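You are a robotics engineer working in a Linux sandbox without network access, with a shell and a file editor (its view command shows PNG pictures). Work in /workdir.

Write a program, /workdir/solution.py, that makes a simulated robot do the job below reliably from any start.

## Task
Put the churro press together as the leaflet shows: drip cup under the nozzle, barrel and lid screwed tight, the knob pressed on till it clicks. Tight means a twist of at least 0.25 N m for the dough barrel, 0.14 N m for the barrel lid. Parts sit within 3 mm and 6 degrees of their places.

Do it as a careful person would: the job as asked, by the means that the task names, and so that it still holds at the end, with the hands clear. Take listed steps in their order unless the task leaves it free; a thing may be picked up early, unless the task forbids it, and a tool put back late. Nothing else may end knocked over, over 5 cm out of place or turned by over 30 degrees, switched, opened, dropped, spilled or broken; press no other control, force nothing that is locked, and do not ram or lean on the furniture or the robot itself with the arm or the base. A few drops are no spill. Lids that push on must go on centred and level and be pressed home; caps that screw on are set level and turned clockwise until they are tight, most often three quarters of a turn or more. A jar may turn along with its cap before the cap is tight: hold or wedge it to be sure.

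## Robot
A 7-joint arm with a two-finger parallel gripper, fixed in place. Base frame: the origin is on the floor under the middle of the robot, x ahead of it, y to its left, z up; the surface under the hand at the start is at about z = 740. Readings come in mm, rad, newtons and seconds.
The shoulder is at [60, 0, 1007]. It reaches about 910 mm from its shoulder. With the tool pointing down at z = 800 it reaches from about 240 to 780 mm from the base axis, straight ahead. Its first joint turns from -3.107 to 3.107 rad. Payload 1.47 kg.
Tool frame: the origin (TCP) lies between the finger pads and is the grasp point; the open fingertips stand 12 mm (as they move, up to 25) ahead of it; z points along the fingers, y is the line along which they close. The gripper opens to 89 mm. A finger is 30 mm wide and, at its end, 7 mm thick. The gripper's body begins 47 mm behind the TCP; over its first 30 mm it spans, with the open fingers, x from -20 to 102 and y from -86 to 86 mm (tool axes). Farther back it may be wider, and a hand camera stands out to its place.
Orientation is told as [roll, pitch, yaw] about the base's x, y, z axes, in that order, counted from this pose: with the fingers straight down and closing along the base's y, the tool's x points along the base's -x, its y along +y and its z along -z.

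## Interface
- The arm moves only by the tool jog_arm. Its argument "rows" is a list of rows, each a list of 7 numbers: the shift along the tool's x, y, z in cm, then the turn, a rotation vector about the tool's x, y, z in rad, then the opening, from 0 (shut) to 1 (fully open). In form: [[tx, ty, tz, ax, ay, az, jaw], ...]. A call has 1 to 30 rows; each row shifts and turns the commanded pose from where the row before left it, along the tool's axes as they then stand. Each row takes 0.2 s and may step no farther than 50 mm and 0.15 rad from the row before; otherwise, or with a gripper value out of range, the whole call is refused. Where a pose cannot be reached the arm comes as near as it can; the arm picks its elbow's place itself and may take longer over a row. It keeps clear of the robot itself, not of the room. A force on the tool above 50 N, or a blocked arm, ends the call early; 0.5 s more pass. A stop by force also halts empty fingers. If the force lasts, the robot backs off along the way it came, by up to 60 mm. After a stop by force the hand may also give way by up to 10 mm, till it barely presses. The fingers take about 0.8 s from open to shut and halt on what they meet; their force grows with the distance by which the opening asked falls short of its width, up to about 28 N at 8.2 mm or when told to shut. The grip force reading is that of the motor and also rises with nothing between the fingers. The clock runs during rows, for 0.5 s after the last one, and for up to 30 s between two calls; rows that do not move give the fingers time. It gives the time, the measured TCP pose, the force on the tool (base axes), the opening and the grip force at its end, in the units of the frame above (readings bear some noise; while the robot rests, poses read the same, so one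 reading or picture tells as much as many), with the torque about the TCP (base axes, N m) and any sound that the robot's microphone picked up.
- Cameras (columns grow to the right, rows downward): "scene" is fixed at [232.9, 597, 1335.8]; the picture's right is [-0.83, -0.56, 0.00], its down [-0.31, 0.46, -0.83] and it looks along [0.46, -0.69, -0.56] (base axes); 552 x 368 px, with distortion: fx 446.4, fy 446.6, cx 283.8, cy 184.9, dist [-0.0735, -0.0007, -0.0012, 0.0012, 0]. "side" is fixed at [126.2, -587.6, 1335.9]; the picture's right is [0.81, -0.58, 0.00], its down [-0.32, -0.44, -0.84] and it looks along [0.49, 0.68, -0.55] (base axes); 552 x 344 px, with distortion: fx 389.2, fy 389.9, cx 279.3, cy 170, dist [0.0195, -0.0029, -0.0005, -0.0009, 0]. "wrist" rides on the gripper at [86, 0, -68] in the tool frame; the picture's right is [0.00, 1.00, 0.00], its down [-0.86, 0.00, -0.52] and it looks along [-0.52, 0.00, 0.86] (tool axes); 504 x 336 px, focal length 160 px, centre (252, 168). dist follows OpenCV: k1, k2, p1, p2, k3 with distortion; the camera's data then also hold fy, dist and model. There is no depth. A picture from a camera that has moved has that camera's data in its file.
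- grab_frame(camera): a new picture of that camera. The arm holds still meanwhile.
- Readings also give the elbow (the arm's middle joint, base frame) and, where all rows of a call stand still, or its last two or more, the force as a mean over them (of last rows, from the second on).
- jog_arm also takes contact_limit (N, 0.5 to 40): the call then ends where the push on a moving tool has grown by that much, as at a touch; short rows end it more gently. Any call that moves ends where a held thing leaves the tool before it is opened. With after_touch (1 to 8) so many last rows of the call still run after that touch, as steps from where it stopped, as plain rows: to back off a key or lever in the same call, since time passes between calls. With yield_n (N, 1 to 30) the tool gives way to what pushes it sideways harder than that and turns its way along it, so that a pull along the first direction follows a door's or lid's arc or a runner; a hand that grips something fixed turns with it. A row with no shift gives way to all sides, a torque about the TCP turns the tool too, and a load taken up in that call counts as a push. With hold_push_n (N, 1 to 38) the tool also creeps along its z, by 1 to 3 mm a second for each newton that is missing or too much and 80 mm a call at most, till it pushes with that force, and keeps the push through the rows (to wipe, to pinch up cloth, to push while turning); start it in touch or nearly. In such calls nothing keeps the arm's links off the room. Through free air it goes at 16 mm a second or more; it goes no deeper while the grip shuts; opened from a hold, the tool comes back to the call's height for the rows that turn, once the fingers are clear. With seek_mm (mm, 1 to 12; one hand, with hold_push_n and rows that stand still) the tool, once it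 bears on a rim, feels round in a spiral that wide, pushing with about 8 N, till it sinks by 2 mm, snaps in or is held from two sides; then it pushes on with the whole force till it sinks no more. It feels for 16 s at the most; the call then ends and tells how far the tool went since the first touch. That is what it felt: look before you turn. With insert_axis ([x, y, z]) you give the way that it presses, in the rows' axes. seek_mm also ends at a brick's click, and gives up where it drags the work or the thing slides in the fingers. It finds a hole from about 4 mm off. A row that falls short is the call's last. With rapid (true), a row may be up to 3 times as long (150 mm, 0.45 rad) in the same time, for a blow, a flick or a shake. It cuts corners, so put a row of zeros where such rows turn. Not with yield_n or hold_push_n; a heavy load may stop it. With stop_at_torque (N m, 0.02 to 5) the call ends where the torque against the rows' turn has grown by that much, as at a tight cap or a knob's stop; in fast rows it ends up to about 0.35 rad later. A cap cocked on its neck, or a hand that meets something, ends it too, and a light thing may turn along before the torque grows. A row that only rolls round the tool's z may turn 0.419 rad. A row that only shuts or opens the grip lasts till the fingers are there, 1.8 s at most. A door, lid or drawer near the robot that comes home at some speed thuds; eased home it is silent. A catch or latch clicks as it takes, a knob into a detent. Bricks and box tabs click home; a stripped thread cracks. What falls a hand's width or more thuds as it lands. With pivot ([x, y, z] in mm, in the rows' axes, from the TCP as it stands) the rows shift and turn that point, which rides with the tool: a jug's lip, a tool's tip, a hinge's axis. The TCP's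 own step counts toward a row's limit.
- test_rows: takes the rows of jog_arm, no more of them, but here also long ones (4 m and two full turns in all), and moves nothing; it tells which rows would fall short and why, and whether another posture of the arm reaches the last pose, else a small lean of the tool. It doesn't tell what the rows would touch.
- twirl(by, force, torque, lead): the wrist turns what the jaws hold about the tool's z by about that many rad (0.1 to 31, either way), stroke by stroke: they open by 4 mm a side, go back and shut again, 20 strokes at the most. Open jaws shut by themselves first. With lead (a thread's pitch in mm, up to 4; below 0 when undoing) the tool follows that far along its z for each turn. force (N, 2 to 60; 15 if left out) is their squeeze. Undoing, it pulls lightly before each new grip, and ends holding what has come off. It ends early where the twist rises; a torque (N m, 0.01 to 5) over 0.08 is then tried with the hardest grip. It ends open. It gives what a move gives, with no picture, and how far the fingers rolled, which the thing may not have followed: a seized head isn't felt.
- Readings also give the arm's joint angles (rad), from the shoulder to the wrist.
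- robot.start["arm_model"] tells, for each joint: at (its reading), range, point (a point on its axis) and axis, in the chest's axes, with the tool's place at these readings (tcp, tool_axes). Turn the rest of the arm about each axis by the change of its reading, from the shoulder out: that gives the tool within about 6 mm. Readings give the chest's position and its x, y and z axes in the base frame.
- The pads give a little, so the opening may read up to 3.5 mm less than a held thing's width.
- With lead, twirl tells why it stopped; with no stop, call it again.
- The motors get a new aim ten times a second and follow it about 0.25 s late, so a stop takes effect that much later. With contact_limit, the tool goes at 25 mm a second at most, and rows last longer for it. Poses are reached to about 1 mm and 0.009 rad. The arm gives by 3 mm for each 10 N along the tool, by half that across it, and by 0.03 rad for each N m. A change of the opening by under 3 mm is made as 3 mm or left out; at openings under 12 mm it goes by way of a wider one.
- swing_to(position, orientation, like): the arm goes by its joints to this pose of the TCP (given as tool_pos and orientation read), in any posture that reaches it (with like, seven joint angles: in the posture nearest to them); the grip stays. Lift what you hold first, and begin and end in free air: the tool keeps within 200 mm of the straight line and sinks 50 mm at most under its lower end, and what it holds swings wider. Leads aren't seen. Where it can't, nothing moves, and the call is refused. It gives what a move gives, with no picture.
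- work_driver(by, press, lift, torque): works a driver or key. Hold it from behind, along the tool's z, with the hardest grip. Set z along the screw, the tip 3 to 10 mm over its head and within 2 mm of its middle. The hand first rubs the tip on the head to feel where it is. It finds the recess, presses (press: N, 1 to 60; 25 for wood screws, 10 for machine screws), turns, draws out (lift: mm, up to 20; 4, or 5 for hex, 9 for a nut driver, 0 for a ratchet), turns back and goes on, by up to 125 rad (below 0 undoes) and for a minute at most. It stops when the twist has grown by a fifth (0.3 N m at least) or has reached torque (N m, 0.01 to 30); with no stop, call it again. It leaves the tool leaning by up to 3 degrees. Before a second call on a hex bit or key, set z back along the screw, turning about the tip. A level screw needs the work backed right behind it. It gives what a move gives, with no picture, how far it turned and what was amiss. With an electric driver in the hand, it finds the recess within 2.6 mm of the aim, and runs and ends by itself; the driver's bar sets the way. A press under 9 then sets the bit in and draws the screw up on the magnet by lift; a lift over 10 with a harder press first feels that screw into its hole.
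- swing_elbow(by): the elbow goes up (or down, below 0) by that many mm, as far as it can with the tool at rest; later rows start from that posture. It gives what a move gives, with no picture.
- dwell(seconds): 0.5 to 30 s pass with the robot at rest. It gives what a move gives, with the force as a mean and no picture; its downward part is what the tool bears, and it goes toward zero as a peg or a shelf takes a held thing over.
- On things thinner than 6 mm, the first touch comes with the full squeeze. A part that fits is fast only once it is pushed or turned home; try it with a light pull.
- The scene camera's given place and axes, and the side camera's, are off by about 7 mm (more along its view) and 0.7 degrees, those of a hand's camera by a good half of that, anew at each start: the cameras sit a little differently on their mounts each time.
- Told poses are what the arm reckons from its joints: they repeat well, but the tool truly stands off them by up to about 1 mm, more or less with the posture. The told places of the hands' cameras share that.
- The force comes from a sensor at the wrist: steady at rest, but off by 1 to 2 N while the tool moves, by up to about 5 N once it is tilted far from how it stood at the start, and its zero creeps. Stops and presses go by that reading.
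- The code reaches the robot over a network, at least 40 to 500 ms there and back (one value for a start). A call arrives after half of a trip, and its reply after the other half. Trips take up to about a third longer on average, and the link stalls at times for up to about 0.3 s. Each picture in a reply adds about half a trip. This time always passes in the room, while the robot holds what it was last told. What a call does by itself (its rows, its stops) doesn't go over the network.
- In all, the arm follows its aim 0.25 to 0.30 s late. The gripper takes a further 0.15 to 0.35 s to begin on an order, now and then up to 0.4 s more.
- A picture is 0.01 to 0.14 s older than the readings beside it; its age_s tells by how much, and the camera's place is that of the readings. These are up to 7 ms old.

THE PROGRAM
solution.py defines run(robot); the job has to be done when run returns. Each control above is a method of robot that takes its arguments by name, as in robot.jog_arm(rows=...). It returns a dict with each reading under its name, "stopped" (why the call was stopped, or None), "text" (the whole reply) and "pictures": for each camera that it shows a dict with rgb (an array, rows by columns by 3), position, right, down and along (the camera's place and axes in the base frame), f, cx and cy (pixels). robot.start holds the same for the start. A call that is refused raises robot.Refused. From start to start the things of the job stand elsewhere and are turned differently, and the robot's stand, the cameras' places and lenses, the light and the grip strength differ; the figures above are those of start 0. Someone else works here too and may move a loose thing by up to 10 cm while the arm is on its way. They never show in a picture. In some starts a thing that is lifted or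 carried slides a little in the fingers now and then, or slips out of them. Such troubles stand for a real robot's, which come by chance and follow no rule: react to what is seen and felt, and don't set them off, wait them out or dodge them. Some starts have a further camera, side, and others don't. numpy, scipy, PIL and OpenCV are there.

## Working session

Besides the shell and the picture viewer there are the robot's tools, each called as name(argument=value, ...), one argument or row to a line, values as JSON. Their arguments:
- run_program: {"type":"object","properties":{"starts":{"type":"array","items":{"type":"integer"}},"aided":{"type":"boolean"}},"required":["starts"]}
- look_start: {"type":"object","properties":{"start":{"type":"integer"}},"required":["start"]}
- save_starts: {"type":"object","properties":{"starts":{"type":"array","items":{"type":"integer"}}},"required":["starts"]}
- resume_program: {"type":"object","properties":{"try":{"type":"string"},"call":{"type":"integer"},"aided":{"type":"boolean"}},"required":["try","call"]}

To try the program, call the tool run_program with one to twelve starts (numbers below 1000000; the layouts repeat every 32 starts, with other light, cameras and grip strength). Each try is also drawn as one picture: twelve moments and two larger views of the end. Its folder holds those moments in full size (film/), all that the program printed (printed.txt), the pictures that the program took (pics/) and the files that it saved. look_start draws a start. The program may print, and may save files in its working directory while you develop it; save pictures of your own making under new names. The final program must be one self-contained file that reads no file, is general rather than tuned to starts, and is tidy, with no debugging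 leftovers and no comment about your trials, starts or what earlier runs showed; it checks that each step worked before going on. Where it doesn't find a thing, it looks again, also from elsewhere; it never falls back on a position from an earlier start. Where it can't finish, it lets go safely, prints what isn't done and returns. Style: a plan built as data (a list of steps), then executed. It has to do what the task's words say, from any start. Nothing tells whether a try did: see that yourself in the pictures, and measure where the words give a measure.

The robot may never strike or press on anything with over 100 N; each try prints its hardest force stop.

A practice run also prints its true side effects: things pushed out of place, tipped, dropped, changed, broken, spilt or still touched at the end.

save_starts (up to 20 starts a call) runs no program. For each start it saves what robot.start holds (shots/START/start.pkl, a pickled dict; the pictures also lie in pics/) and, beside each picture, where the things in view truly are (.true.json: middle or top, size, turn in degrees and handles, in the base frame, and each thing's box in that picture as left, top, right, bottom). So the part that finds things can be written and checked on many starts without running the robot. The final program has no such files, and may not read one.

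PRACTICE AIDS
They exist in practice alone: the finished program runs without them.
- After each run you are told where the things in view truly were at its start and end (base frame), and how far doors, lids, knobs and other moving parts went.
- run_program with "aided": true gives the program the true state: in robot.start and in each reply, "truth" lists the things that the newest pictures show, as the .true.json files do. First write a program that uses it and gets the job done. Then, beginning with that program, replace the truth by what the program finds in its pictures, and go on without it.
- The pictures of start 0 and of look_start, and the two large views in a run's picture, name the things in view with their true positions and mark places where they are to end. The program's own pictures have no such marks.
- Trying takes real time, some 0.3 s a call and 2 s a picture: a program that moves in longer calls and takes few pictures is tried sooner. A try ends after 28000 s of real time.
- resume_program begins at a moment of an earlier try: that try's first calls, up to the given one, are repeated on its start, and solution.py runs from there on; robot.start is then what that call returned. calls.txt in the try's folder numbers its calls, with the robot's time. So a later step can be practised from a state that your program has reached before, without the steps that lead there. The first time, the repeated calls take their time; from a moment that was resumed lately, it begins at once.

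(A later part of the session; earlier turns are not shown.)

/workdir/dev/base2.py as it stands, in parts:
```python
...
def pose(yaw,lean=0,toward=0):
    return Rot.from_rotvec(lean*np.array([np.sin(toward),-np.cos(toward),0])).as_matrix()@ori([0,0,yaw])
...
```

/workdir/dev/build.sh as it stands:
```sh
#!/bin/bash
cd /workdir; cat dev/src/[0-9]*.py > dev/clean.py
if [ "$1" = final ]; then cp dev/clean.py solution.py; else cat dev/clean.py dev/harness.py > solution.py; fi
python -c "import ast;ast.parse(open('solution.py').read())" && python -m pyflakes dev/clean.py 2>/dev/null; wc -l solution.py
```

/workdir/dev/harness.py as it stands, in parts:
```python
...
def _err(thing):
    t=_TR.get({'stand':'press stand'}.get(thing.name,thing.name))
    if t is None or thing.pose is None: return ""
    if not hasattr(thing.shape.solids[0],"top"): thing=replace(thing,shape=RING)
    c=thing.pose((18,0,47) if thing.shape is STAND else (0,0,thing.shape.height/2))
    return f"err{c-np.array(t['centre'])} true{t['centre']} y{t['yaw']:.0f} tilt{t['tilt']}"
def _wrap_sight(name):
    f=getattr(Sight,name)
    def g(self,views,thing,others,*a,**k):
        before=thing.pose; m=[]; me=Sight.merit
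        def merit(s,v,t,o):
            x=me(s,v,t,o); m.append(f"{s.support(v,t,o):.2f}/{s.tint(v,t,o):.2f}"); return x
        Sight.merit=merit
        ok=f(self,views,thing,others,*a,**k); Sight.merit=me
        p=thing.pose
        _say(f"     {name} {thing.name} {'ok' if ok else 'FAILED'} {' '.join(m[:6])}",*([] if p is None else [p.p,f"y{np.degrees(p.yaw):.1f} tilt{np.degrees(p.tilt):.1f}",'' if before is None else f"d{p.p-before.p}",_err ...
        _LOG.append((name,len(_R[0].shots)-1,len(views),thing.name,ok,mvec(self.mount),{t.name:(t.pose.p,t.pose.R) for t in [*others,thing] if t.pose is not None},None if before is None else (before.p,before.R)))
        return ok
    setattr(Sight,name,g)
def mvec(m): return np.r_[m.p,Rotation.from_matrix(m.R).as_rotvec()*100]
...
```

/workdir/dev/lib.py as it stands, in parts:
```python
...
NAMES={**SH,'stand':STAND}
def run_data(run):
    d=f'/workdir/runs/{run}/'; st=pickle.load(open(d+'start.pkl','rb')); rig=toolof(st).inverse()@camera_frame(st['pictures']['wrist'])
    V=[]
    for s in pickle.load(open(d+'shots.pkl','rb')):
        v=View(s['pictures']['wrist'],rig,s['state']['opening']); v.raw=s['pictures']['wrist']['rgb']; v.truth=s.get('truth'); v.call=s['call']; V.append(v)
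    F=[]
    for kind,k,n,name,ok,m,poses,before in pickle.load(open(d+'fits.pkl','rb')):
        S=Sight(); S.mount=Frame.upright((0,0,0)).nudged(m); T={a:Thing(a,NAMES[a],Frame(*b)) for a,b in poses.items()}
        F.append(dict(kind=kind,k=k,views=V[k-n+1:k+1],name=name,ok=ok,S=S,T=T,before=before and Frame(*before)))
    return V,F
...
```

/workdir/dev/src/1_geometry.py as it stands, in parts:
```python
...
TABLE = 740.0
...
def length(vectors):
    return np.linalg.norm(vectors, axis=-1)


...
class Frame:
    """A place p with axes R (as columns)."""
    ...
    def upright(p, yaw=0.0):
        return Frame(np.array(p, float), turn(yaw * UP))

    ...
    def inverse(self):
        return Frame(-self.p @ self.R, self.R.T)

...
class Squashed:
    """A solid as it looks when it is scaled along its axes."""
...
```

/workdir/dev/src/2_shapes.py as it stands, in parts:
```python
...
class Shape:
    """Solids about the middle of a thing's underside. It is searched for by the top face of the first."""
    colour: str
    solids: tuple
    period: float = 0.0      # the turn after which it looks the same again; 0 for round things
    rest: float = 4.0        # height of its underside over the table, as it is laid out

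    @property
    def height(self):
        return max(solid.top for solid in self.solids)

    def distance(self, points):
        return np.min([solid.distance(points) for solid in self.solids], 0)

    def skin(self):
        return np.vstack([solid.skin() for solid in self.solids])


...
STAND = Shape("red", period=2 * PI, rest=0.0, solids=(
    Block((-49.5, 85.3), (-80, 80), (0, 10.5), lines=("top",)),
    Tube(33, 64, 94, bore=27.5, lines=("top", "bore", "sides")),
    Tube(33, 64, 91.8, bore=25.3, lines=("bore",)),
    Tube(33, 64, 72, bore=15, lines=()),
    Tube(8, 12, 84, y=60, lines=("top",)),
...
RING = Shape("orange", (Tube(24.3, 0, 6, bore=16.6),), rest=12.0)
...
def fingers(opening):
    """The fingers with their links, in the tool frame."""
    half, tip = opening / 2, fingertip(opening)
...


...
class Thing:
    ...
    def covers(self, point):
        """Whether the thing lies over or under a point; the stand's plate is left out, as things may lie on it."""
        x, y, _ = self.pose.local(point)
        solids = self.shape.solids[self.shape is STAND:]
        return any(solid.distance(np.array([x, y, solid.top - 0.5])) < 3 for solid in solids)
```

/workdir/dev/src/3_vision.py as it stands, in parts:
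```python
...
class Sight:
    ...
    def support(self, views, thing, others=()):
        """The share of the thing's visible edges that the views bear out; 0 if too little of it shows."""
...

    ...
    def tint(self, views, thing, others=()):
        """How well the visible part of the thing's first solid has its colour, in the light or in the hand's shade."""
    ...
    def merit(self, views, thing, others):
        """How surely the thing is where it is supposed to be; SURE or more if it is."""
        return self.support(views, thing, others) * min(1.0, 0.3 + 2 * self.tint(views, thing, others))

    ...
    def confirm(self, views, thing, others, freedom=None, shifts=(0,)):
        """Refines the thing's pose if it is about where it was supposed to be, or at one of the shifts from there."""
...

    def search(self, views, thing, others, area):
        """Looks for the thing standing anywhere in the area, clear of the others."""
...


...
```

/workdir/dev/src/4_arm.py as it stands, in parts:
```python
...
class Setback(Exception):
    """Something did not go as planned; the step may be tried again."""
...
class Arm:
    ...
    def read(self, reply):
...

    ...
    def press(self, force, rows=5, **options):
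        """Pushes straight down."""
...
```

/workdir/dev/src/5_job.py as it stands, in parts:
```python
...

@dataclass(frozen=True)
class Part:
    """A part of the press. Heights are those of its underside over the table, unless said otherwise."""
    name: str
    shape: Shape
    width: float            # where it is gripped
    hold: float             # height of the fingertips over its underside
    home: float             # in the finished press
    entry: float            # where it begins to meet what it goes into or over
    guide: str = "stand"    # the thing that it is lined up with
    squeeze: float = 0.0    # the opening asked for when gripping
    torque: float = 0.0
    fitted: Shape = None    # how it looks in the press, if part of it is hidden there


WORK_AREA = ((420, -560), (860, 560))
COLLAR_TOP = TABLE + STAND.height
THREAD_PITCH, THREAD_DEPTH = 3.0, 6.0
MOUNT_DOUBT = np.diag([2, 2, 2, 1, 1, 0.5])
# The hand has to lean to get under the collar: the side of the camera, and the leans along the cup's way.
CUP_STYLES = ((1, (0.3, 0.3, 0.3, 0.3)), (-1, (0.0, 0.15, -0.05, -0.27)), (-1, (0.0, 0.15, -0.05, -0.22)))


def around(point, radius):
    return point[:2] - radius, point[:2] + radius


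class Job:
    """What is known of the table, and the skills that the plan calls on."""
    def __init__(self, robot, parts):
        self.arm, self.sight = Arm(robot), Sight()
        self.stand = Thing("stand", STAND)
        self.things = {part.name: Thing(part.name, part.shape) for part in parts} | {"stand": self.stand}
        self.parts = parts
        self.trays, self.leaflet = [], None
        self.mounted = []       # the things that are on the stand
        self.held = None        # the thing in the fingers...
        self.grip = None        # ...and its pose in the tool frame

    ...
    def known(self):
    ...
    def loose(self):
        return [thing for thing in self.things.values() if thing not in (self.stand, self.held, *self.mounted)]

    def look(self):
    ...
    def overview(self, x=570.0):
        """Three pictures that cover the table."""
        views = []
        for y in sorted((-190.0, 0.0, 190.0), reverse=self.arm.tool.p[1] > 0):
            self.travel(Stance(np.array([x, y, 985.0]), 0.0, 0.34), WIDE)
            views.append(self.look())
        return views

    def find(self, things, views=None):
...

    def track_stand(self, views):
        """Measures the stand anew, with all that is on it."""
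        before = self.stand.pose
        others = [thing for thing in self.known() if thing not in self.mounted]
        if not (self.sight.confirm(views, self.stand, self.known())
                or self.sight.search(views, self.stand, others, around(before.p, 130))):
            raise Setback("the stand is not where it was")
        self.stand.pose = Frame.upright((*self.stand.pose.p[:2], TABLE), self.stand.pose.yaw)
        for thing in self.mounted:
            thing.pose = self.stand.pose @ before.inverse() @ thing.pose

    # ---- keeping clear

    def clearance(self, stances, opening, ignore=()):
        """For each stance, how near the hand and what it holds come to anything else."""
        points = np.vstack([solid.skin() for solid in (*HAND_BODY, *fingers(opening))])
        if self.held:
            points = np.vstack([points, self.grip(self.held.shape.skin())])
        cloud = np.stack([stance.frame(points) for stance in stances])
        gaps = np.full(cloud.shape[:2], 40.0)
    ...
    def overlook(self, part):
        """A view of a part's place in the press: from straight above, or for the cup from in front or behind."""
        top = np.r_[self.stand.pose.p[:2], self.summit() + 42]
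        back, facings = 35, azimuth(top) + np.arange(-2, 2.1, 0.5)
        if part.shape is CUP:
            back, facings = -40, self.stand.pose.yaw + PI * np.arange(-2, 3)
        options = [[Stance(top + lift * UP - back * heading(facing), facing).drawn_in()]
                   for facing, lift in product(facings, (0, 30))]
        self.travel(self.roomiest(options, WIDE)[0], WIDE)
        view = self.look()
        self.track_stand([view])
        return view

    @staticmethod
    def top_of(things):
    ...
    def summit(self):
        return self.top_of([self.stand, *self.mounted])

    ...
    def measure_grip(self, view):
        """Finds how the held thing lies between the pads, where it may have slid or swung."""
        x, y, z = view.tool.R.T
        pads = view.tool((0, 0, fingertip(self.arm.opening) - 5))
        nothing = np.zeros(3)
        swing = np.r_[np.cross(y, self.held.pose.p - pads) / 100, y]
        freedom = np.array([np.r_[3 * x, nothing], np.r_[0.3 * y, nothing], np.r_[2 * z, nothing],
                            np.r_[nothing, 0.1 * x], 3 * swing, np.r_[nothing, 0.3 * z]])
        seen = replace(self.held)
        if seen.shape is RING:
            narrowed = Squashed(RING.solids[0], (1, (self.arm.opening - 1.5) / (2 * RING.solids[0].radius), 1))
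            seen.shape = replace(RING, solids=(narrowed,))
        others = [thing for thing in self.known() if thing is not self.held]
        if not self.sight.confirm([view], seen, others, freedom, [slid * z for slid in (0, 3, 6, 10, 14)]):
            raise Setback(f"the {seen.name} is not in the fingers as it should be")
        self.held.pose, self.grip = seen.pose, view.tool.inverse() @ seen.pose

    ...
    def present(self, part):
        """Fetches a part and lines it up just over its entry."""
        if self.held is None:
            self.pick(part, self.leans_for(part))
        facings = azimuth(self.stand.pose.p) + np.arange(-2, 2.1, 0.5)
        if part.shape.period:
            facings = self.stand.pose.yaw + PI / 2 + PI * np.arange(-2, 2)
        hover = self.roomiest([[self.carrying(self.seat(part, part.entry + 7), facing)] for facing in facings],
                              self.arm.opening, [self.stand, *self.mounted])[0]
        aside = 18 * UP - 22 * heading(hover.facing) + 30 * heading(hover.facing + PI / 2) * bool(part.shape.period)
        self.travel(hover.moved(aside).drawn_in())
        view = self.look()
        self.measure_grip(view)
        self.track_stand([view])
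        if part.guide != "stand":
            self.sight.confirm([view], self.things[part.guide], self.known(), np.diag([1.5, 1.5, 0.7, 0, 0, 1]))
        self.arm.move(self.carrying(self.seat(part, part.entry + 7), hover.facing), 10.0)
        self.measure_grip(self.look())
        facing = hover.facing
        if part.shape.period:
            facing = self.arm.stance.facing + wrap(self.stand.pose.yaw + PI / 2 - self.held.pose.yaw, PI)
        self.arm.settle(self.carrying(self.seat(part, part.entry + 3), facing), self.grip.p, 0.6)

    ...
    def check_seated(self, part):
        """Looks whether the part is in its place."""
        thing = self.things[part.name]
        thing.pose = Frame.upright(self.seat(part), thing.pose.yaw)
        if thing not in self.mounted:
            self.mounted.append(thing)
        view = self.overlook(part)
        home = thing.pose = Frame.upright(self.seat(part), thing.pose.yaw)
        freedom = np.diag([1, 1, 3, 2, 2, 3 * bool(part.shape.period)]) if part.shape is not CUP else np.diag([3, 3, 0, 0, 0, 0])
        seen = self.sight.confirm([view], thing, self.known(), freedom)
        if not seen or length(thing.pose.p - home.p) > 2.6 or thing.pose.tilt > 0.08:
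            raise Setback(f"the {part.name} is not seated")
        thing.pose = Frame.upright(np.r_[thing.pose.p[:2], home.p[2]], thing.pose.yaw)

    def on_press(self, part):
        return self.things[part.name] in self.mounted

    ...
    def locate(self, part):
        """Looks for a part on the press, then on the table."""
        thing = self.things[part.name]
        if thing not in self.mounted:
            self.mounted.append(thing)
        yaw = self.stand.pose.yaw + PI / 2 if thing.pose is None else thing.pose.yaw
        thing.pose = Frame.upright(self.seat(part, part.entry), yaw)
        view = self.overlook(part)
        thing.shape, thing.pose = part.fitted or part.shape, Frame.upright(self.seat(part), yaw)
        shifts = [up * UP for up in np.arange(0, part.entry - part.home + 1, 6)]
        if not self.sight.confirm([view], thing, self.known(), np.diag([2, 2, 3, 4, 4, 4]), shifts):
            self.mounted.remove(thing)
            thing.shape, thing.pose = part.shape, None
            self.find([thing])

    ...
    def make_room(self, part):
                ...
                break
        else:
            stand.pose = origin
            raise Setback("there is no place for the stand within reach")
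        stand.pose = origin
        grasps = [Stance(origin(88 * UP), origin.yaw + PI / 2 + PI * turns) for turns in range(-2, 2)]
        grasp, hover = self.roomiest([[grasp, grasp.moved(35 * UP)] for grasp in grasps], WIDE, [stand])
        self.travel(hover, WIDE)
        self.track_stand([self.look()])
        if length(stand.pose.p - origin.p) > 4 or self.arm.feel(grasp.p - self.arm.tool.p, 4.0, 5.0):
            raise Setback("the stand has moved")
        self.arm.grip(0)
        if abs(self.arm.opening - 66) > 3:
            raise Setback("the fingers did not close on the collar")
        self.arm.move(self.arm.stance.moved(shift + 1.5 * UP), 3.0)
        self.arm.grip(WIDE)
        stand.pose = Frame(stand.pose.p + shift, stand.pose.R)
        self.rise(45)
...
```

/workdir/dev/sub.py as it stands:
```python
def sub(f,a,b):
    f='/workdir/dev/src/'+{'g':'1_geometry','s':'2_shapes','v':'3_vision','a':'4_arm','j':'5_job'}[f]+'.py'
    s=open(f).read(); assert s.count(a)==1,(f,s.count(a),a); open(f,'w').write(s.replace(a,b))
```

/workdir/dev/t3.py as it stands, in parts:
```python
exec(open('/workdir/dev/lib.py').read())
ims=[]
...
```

View /workdir/dev/a.png

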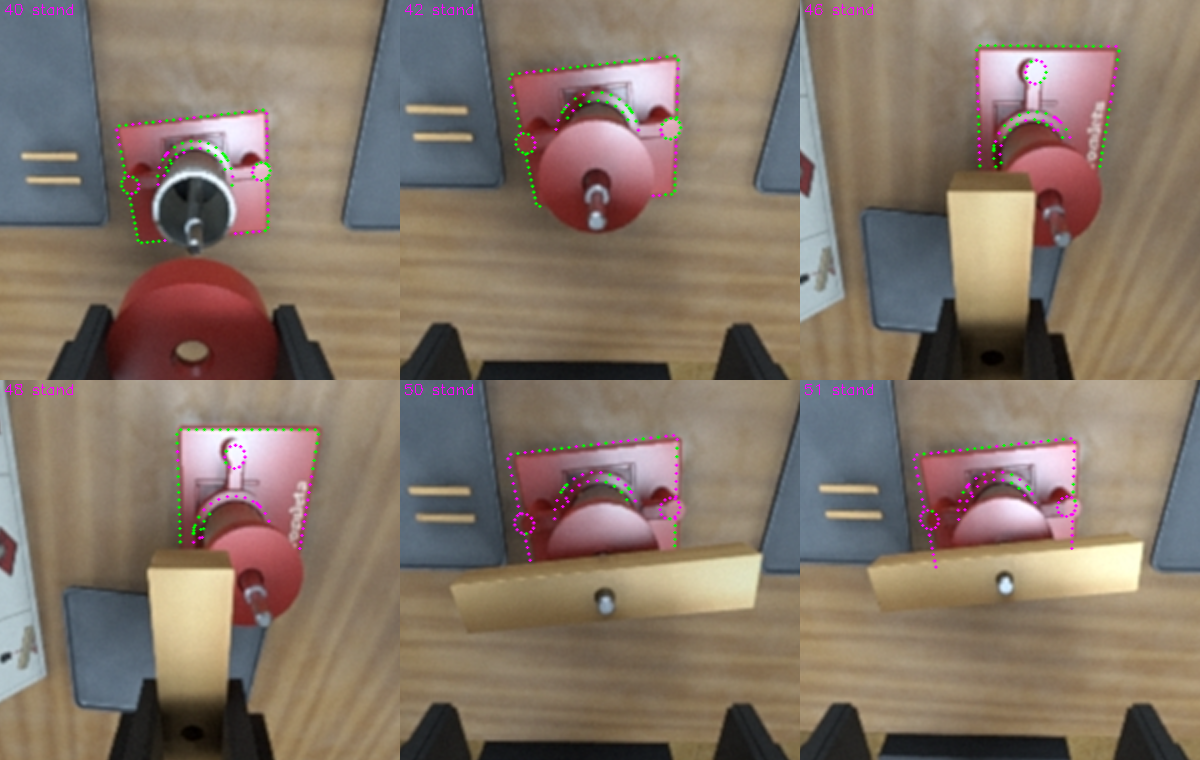

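```bash
cd /workdir; python - <<'E'
exec(open('dev/sub.py').read())
s=open('dev/src/1_geometry.py').read()
a=s.index('@dataclass(frozen=True)\nclass Squashed'); b=s.index('@dataclass(frozen=True)\nclass Block')
s=s[:a]+s[b:]+'''

@dataclass(frozen=True)
class Mapped:
    """A solid as it looks when it is turned or squashed by a matrix, then shifted."""
    solid: object
    matrix: np.ndarray
    shift: np.ndarray = 0.0

    def forth(self, points):
        return points @ self.matrix.T + self.shift

    def back(self, points):
        return (points - self.shift) @ np.linalg.inv(self.matrix).T

    def edges(self, eye, spacing):
        return [(self.forth(points), tangents @ self.matrix.T)
                for points, tangents in self.solid.edges(self.back(eye), spacing)]

    def hides(self, points, eye, grow):
        return self.solid.hides(self.back(points), self.back(eye), grow)

    def face(self):
        return self.forth(self.solid.face())

    def flank(self):
        return self.forth(self.solid.flank())
'''
open('dev/src/1_geometry.py','w').write(s)
sub('j','''            narrowed = Squashed(RING.solids[0], (1, (self.arm.opening - 1.5) / (2 * RING.solids[0].radius), 1))
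            seen.shape = replace(RING, solids=(narrowed,))''','''            narrowing = np.diag([1, (self.arm.opening - 1.5) / (2 * RING.solids[0].radius), 1])
            seen.shape = replace(RING, solids=(Mapped(RING.solids[0], narrowing),))''')
s=open('dev/src/5_job.py').read()
a=s.index('    def track_stand(self'); b=s.index('    # ---- keeping clear')
s=s[:a]+'''    def press(self):
        """The stand and all that is on it."""
        return [self.stand, *self.mounted] + [self.placed] * bool(self.placed)

    def track_press(self, views):
        """Measures the stand anew, as one body with the parts that are mounted on it."""
        before, solids = self.stand.pose, STAND.solids
        for thing in self.mounted:
            seat = before.inverse() @ thing.pose
            solids += tuple(Mapped(solid, seat.R, seat.p) for solid in thing.shape.solids)
        body = Thing("press", replace(STAND, solids=solids, shiny=True), before)
        others = [thing for thing in self.known() if thing not in (self.stand, *self.mounted)]
        if not (self.sight.confirm(views, body, others) or self.sight.search(views, body, others, around(before.p, 130))):
            return False
        change = Frame.upright((*body.pose.p[:2], TABLE), body.pose.yaw) @ before.inverse()
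        for thing in self.press():
            thing.pose = change @ thing.pose
        return True

    def look_at_press(self):
        """Takes a picture and measures the press in it, and the thing in the fingers."""
        view = self.look()
        if self.held:
            self.measure_grip(view)
        if not self.track_press([view]):
            raise Setback("the stand is not where it was")
        return view

'''+s[b:]
open('dev/src/5_job.py','w').write(s)
sub('j','''        view = self.look()
        self.track_stand([view])
        return view
''','''        return self.look_at_press()
''')
sub('j','''        view = self.look()
        self.measure_grip(view)
        self.track_stand([view])
        if part.guide''','''        view = self.look_at_press()
        if part.guide''')
sub('j','''                view = self.look()
                self.measure_grip(view)
                self.track_stand([view])
''','''                self.look_at_press()
''')
sub('j','''            views.append(self.look())
            self.track_stand(views[-1:])
''','''            views.append(self.look_at_press())
''')
sub('j','''        self.track_stand([self.look()])
        if length(stand''','''        self.look_at_press()
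        if length(stand''')
sub('j','''        self.track_stand([self.look()])
        if not self.workable''','''        self.look_at_press()
        if not self.workable''')
sub('j','''        self.mounted = []       # the things that are on the stand
''','''        self.mounted = []       # the things that were seen in their places on the stand
        self.placed = None      # the thing that was put there last, till it is seen in its place
''')
sub('j','if thing not in (self.stand, self.held, *self.mounted)]','if thing not in (self.held, *self.press())]')
sub('j','return self.top_of([self.stand, *self.mounted])','return self.top_of(self.press())')
sub('j','self.arm.opening, [self.stand, *self.mounted])[0]','self.arm.opening, self.press())[0]')
sub('j','''        if thing not in self.mounted:
            self.mounted.append(thing)
        view = self.overlook(part)
        home =''','''        self.placed = thing
        view = self.overlook(part)
        home =''')
sub('j','''        thing.pose = Frame.upright(np.r_[thing.pose.p[:2], home.p[2]], thing.pose.yaw)
''','''        thing.pose = Frame.upright(np.r_[thing.pose.p[:2], home.p[2]], thing.pose.yaw)
        self.mounted, self.placed = self.mounted + [thing], None
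''')
sub('j','return self.things[part.name] in self.mounted','return self.things[part.name] is self.placed')
sub('j','''        if thing not in self.mounted:
            self.mounted.append(thing)
        yaw =''','''        self.mounted, self.placed = [other for other in self.mounted if other is not thing], thing
        yaw =''')
sub('j','''            self.mounted.remove(thing)
            thing.shape, thing.pose = part.shape, None
''','''            self.placed, thing.shape, thing.pose = None, part.shape, None
''')
sub('s','''    rest: float = 4.0        # height of its underside over the table, as it is laid out
''','''    rest: float = 4.0        # height of its underside over the table, as it is laid out
    shiny: bool = False      # glare may take its colour away
''')
sub('v','''        return self.support(views, thing, others) * min(1.0, 0.3 + 2 * self.tint(views, thing, others))''','''        least = 0.8 if thing.shape.shiny else 0.3
        return self.support(views, thing, others) * min(1.0, least + 2 * self.tint(views, thing, others))''')
sub('s','self.shape.solids[self.shape is STAND:]','self.shape.solids[self.shape is STAND:]')
s=open('dev/harness.py').read()
s=s.replace("{'stand':'press stand'}","{'stand':'press stand','press':'press stand'}").replace("if thing.shape is STAND else","if thing.name in('stand','press') else")
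s=s.replace("_LOG.append((name,len(_R[0].shots)-1,len(views),thing.name,ok,mvec(self.mount),{t.name:(t.pose.p,t.pose.R) for t in [*others,thing] if t.pose is not None},None if before is None else (before.p,before.R)))",
"_LOG.append((name,len(_R[0].shots)-1,len(views),thing.name,ok,mvec(self.mount),{t.name:(t.pose.p,t.pose.R,_enc(t.shape)) for t in [*others,thing] if t.pose is not None},None if before is None else (before.p,before.R)))")
s=s.replace("def _wrap_sight(name):","""def _enc(sh):
    N={k:v for k,v in globals().items() if isinstance(v,Shape)}
    def so(x):
        if isinstance(x,Mapped): return (so(x.solid),x.matrix,x.shift)
        return next((k,i) for k,v in N.items() for i,y in enumerate(v.solids) if y is x)
    return next((k for k,v in N.items() if v is sh),None) or ('STAND' if len(sh.solids)>1 else 'RING',[so(x) for x in sh.solids],sh.shiny)
def _wrap_sight(name):""")
open('dev/harness.py','w').write(s)
s=open('dev/lib.py').read()
s=s.replace("T={a:Thing(a,NAMES[a],Frame(*b)) for a,b in poses.items()}","T={a:Thing(a,dec(b[2]) if len(b)>2 else NAMES[a],Frame(*b[:2])) for a,b in poses.items()}")
s=s.replace("def run_data(run):","""def dec(e):
    if isinstance(e,str): return globals()[e]
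    def so(x): return Mapped(so(x[0]),x[1],x[2]) if len(x)==3 else globals()[x[0]].solids[x[1]]
    return replace(globals()[e[0]],solids=tuple(so(x) for x in e[1]),shiny=e[2])
def run_data(run):""")
open('dev/lib.py','w').write(s)
E
grep -n track_stand dev/src/*.py; dev/build.sh
```

```text
1385 solution.py
```

run_program(
  starts=[1,3],
  aided=true,
)

```text
start 1: the program ran to its end; ended at 793 s after 390 calls; force stops 0; side effects: none; picture: runs/026_start1/film.png
truly, at the start (base frame, mm): press stand middle [635.0, -30.0, 787.0], turned -90.0 degrees; drip cup middle [570.0, -225.0, 753.0], turned -90.0 degrees; star nozzle middle [585.0, 255.0, 753.0], turned -90.0 degrees; sealing ring middle [585.0, 168.0, 755.0], turned -90.0 degrees; plunger middle [705.0, 165.0, 827.0], turned -90.0 degrees; cross handle middle [660.0, -270.0, 753.0], turned -90.0 degrees; dough barrel middle [705.0, 250.0, 799.0], turned -90.0 degrees; barrel lid middle [570.0, -312.0, 753.0], turned -90.0 degrees; top knob middle [727.0, -270.0, 756.0], turned -90.0 degrees; grey spares tray middle [645.0, -270.0, 746.0], turned -90.0 degrees
truly, at the end (base frame, mm): press stand middle [636.0, -30.0, 787.0], turned -90.0 degrees; drip cup middle [653.0, -30.0, 763.0], turned -83.0 degrees; star nozzle middle [653.0, -30.0, 809.0], turned 172.0 degrees; sealing ring middle [653.0, -30.0, 821.0], turned 170.0 degrees; plunger middle [653.0, -30.0, 907.0], turned -108.0 degrees; cross handle middle [653.0, -30.0, 973.0], turned -90.0 degrees; dough barrel middle [653.0, -30.0, 879.0], turned -134.0 degrees; barrel lid middle [653.0, -30.0, 933.0], turned -81.0 degrees; top knob middle [760.0, 28.0, 753.0], turned -18.0 degrees; churro press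 leaflet middle [905.0, 43.0, 873.0], turned -91.0 degrees; grey parts tray middle [645.0, 210.0, 746.0], turned -90.0 degrees; grey spares tray middle [645.0, -270.0, 746.0], turned -90.0 degrees
While trying to screw the barrel lid tight: the arm was stopped: stopped in row 3: the held thing left the tool; the commanded pose is now the measured one
While trying to press the top knob on till it clicks: the top knob is not seated
While trying to press the top knob on till it clicks: the top knob does not stay where it was seen
While trying to press the top knob on till it clicks: the top knob does not stay where it was seen
Not done: press the top knob on till it clicks; take the hand away
calls 390 pics 96 cpu 64

start 3: the program ran to its end; ended at 138 s after 92 calls; force stops 0; side effects: none; picture: runs/026_start3/film.png
truly, at the start (base frame, mm): press stand middle [668.0, -113.0, 787.0], turned -1.0 degrees; drip cup middle [570.0, -325.0, 753.0], turned -90.0 degrees; star nozzle middle [584.0, 153.0, 753.0], turned -87.0 degrees; sealing ring middle [589.0, 66.0, 755.0], turned -87.0 degrees; plunger middle [709.0, 70.0, 827.0], turned -87.0 degrees; cross handle middle [660.0, -370.0, 753.0], turned -90.0 degrees; dough barrel middle [704.0, 155.0, 799.0], turned -87.0 degrees; barrel lid middle [570.0, -412.0, 753.0], turned -90.0 degrees; top knob middle [727.0, -370.0, 756.0], turned -90.0 degrees; grey parts tray middle [646.0, 112.0, 746.0], turned -87.0 degrees
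truly, at the end (base frame, mm): press stand middle [668.0, -113.0, 787.0], turned -1.0 degrees; drip cup middle [668.0, -95.0, 763.0], turned 32.0 degrees; star nozzle middle [584.0, 153.0, 753.0], turned -87.0 degrees; sealing ring middle [589.0, 66.0, 755.0], turned -87.0 degrees; plunger middle [709.0, 70.0, 827.0], turned -87.0 degrees; cross handle middle [660.0, -370.0, 753.0], turned -90.0 degrees; dough barrel middle [704.0, 155.0, 799.0], turned -87.0 degrees; barrel lid middle [570.0, -412.0, 753.0], turned -90.0 degrees; top knob middle [727.0, -370.0, 756.0], turned -90.0 degrees; grey parts tray middle [646.0, 112.0, 746.0], turned -87.0 degrees; churro press leaflet middle [909.0, -67.0, 873.0], turned -88.0 degrees
While trying to slide the drip cup under the collar: the drip cup is not seated
While trying to slide the drip cup under the collar: not found: drip cup
While trying to slide the drip cup under the collar: not found: drip cup
Not done: slide the drip cup under the collar; put the star nozzle into the collar; lay the sealing ring on the nozzle; screw the dough barrel tight; put the plunger into the barrel; screw the barrel lid tight; put the cross handle on the rod; press the top knob on till it clicks; take the hand away
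calls 92 pics 32 cpu 24
```

```bash
cd /workdir; cat > dev/lg.sh <<'E'
#!/bin/bash
# lg.sh RUN 'from' 'to' [width]
cut -c1-${4:-170} /workdir/runs/$1/log.txt | sed -n "/$2/,/$3/p" | grep -v "^#[0-9]* PIC" | awk '/jog/{if($0~/stopped|limit|hold_push/)print;next}{print}' | sed 's/the force on the tool changed.*/TOUCH/; s/contact_limit/cl/'
E
chmod +x dev/lg.sh; dev/lg.sh 026_start1 'pick barrel lid' 'locate' | sed -n '3,14p'; echo; cut -c1-230 runs/026_start1/log.txt | sed -n '/present cross/,/locate top/p' | sed -n '/insert cross/,$p' | grep -v PIC | awk 'NR<9||NR>24' | cut -c1-200 | head -48
```

```text
     confirm cross handle ok 0.67/0.70 [ 660.1 -268.5  742.9] y-90.0 tilt0.0 d[-0.2  1.6 -0. ] err[ 0.1  1.5 -1.1] true[660.0, -270.0, 753.0] y-90 tilt0
     confirm top knob ok 0.51/0.35 [ 727.6 -268.1  742.9] y0.0 tilt0.0 d[-0.3  1.8 -0.1] err[ 0.6  1.9 -1.1] true[727.0, -270.0, 756.0] y-90 tilt0
     confirm barrel lid FAILED 0.05/0.04 [ 569.9 -311.2  744.6] y0.0 tilt0.0 d[0. 0. 0.] err[  3.9 -64.2   1.1] true[566.0, -247.0, 753.0] y-92 tilt0
     confirm barrel lid FAILED 0.10/0.03 [ 569.9 -311.2  744.6] y0.0 tilt0.0 d[0. 0. 0.] err[  3.9 -64.2   1.1] true[566.0, -247.0, 753.0] y-92 tilt0
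     confirm cross handle ok 0.67/0.71 [ 660.  -268.5  742.8] y-90.0 tilt0.0 d[-0. -0. -0.] err[ 0.   1.5 -1.2] true[660.0, -270.0, 753.0] y-90 tilt0
     confirm top knob ok 0.54/0.33 [ 727.4 -268.   742.6] y0.0 tilt0.0 d[-0.2  0.1 -0.2] err[ 0.4  2.  -1.4] true[727.0, -270.0, 756.0] y-90 tilt0
== find 
     search barrel lid ok 0.66/0.70 0.17/0.39 0.32/0.71 0.24/0.73 [ 565.9 -245.8  745. ] y0.0 tilt0.0  err[-0.1  1.2  1.5] true[566.0, -247.0, 753.0] y-92 tilt0
     confirm barrel lid ok 0.65/0.90 [ 567.6 -245.5  744.7] y0.0 tilt0.0 d[ 1.7  0.2 -0.4] err[1.6 1.5 1.2] true[566.0, -247.0, 753.0] y-92 tilt0
#174 jog_8 {'cl': 5.0} t366.9 [566.9, -246.1, 768.9] [0.002, 0.005, 3.091] F[-0.3, -0.3, 0.1] o80.0 g0.0  
#178 jog_3  t373.7 [567.3, -245.5, 793.3] [0.002, 0.005, 3.091] F[-0.4, -0.1, 0.1] o47.1 g0.1 stopped in row 3: the held thing left the tool; the commanded pose is now th
!!!! SETBACK the arm was stopped: stopped in row 3: the held thing left the tool; the commanded pose is now the measured one

== insert cross handle
#248 jog_8 {'contact_limit': 4.0} t551.7 [654.2, -29.8, 1012.0] [0.003, 0.006, 1.569] F[-0.3, -0.2, -0.2] o22.0 g27.4  
#249 jog_4 {'contact_limit': 4.0} t553.4 [654.1, -29.7, 997.8] [0.003, 0.006, 1.569] F[-0.5, -0.2, -0.2] o22.0 g28.2  
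#250 jog_8 {'contact_limit': 4.0} t556.1 [654.4, -29.5, 992.3] [0.0, 0.005, 1.569] F[-0.9, -0.1, 0.5] o22.0 g28.1 stopped in row 8: the force on the tool changed by as much as was asked; the commanded
== let_go 
#251 jog_1  t557.6 [654.3, -29.5, 992.2] [0.0, 0.005, 1.569] F[-0.53, -0.12, 0.18] o40.5 g0.1  
== rise_clear cross handle
#252 jog_3  t559.1 [653.6, -29.5, 1021.5] [0.0, 0.005, 1.567] F[-0.4, -0.1, 0.1] o40.5 g0.1  
#265 jog_9  t585.1 [685.1, -255.0, 1051.6] [0.002, 0.122, -3.128] F[-0.6, -0.2, 0.2] o25.6 g27.6  
#266 jog_8  t587.6 [631.4, -29.2, 1052.1] [0.0, 0.108, 3.098] F[-0.1, -0.1, 0.1] o25.6 g28.0  
#267 jog_1  t588.7 [632.3, -29.1, 1050.7] [-0.005, 0.115, 3.089] F[-0.3, -0.3, -0.2] o25.6 g27.5  
     confirm top knob ok 0.60/0.81 0.57/0.81 0.27/0.79 0.26/0.62 0.22/0.61 [ 632.4  -28.3 1014.9] y-3.0 tilt0.8 d[ 0.  -0.1  0.4] err[-3.7  1.6 -7.1] true[636.0, -30.0, 1034.0] y-94 tilt0
     confirm press ok 0.53/0.34 [652.5 -29.5 739.4] y180.0 tilt0.0 d[ 0.1 -0.2 -0.6] err[-1.5  0.5 -0.6] true[636.0, -30.0, 787.0] y-90 tilt0
     confirm cross handle ok 0.64/0.75 [653.8 -29.6 963.7] y-90.2 tilt0.0 d[ 0.2  0.1 -0.3] err[ 0.8  1.4 -0.3] true[653.0, -31.0, 973.0] y-90 tilt0
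#269 jog_3  t591.0 [654.2, -30.6, 1032.6] [0.0, 0.107, 3.091] F[-0.4, -0.3, -0.1] o25.6 g28.2  
     confirm top knob ok 0.56/0.82 0.55/0.82 0.18/0.77 0.27/0.60 0.24/0.59 [654.3 -30.1 996.6] y-2.9 tilt0.6 d[ 0.3 -0.1  0.1] err[-3.8  1.  -7.4] true[658.0, -31.0, 1016.0] y-94 tilt1
#271 jog_2  t592.9 [654.3, -30.2, 1029.5] [0.005, 0.098, 3.091] F[-0.3, -0.3, 0.0] o25.6 g27.7  
== insert top knob
#272 jog_9 {'contact_limit': 4.0} t595.6 [654.4, -29.9, 1018.7] [0.005, 0.098, 3.091] F[-0.4, -0.1, 0.1] o25.6 g28.0  
#273 jog_2 {'contact_limit': 4.0} t597.0 [654.5, -29.9, 1018.7] [0.003, 0.099, 3.091] F[-0.5, -0.3, 1.7] o25.6 g28.0  
== let_go 
#274 jog_1  t598.5 [654.1, -30.0, 1017.1] [-0.003, 0.094, 3.091] F[-0.43, -0.2, 0.72] o42.0 g0.0  ['heard: thud']
== rise_clear top knob
#275 jog_2  t599.8 [653.8, -30.2, 1038.5] [0.005, 0.098, 3.091] F[-0.4, -0.4, 0.0] o42.0 g0.1  
#276 jog_1  t602.0 [653.9, -30.2, 1038.6] [0.004, 0.098, 3.091] F[-0.46, -0.3, 0.14] o0.0 g22.6  
#277 jog_1  t603.1 [654.3, -29.5, 1036.7] [0.005, 0.0, 3.095] F[-0.6, -0.3, 0.5] o0.0 g22.7  
#278 jog_2  t604.4 [654.2, -29.6, 1034.8] [0.005, -0.002, 3.095] F[-0.3, -0.3, 0.1] o0.0 g23.3  
#279 jog_7 {'contact_limit': 4.0} t606.7 [653.7, -29.6, 1026.7] [0.005, -0.002, 3.095] F[-0.4, 0.0, 0.1] o0.0 g22.7  
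#280 jog_12 {'hold_push_n': 38} t610.0 [654.9, -29.7, 1013.9] [0.0, 0.021, 3.094] F[-7.23, -0.17, 23.99] o0.0 g22.2  
#281 jog_2  t611.3 [654.9, -29.7, 1013.9] [0.002, 0.012, 3.095] F[-4.1, -0.5, 19.0] o0.0 g22.0  
#282 jog_2  t612.6 [654.2, -29.7, 1014.3] [0.0, 0.004, 3.093] F[-0.5, -0.2, 0.8] o0.0 g22.6  
#283 jog_2  t613.9 [654.9, -29.2, 1028.6] [0.002, 0.019, 3.095] F[-0.2, -0.2, -0.1] o0.0 g23.0  
#284 jog_1  t615.9 [654.9, -29.3, 1028.5] [0.002, 0.019, 3.095] F[-0.37, -0.16, 0.05] o50.0 g0.0  
== check_seated top knob
#285 jog_1  t617.7 [617.7, -27.3, 1047.9] [-0.002, 0.005, 3.095] F[-0.6, -0.4, 0.0] o88.7 g0.1  
     confirm press ok 0.57/0.34 [652.5 -29.2 740.1] y180.0 tilt0.0 d[-0.1  0.3  0.1] err[-1.5  0.8  0.1] true[636.0, -30.0, 787.0] y-90 tilt0
     confirm top knob FAILED 0.20/0.09 [653.8 -29.3 982. ] y-2.9 tilt0.0 d[0. 0. 0.] err[-106.2  -57.3  241. ] true[760.0, 28.0, 753.0] y-18 tilt82
!!!! SETBACK the top knob is not seated
== recover top knob
#287 jog_1  t619.4 [617.7, -27.4, 1047.8] [-0.002, 0.005, 3.095] F[-0.46, -0.17, 0.0] o88.7 g0.1  
#288 jog_4  t621.1 [617.3, -28.0, 1087.5] [-0.002, 0.005, 3.095] F[-0.4, -0.2, -0.1] o88.7 g0.1  
== locate top knob
```

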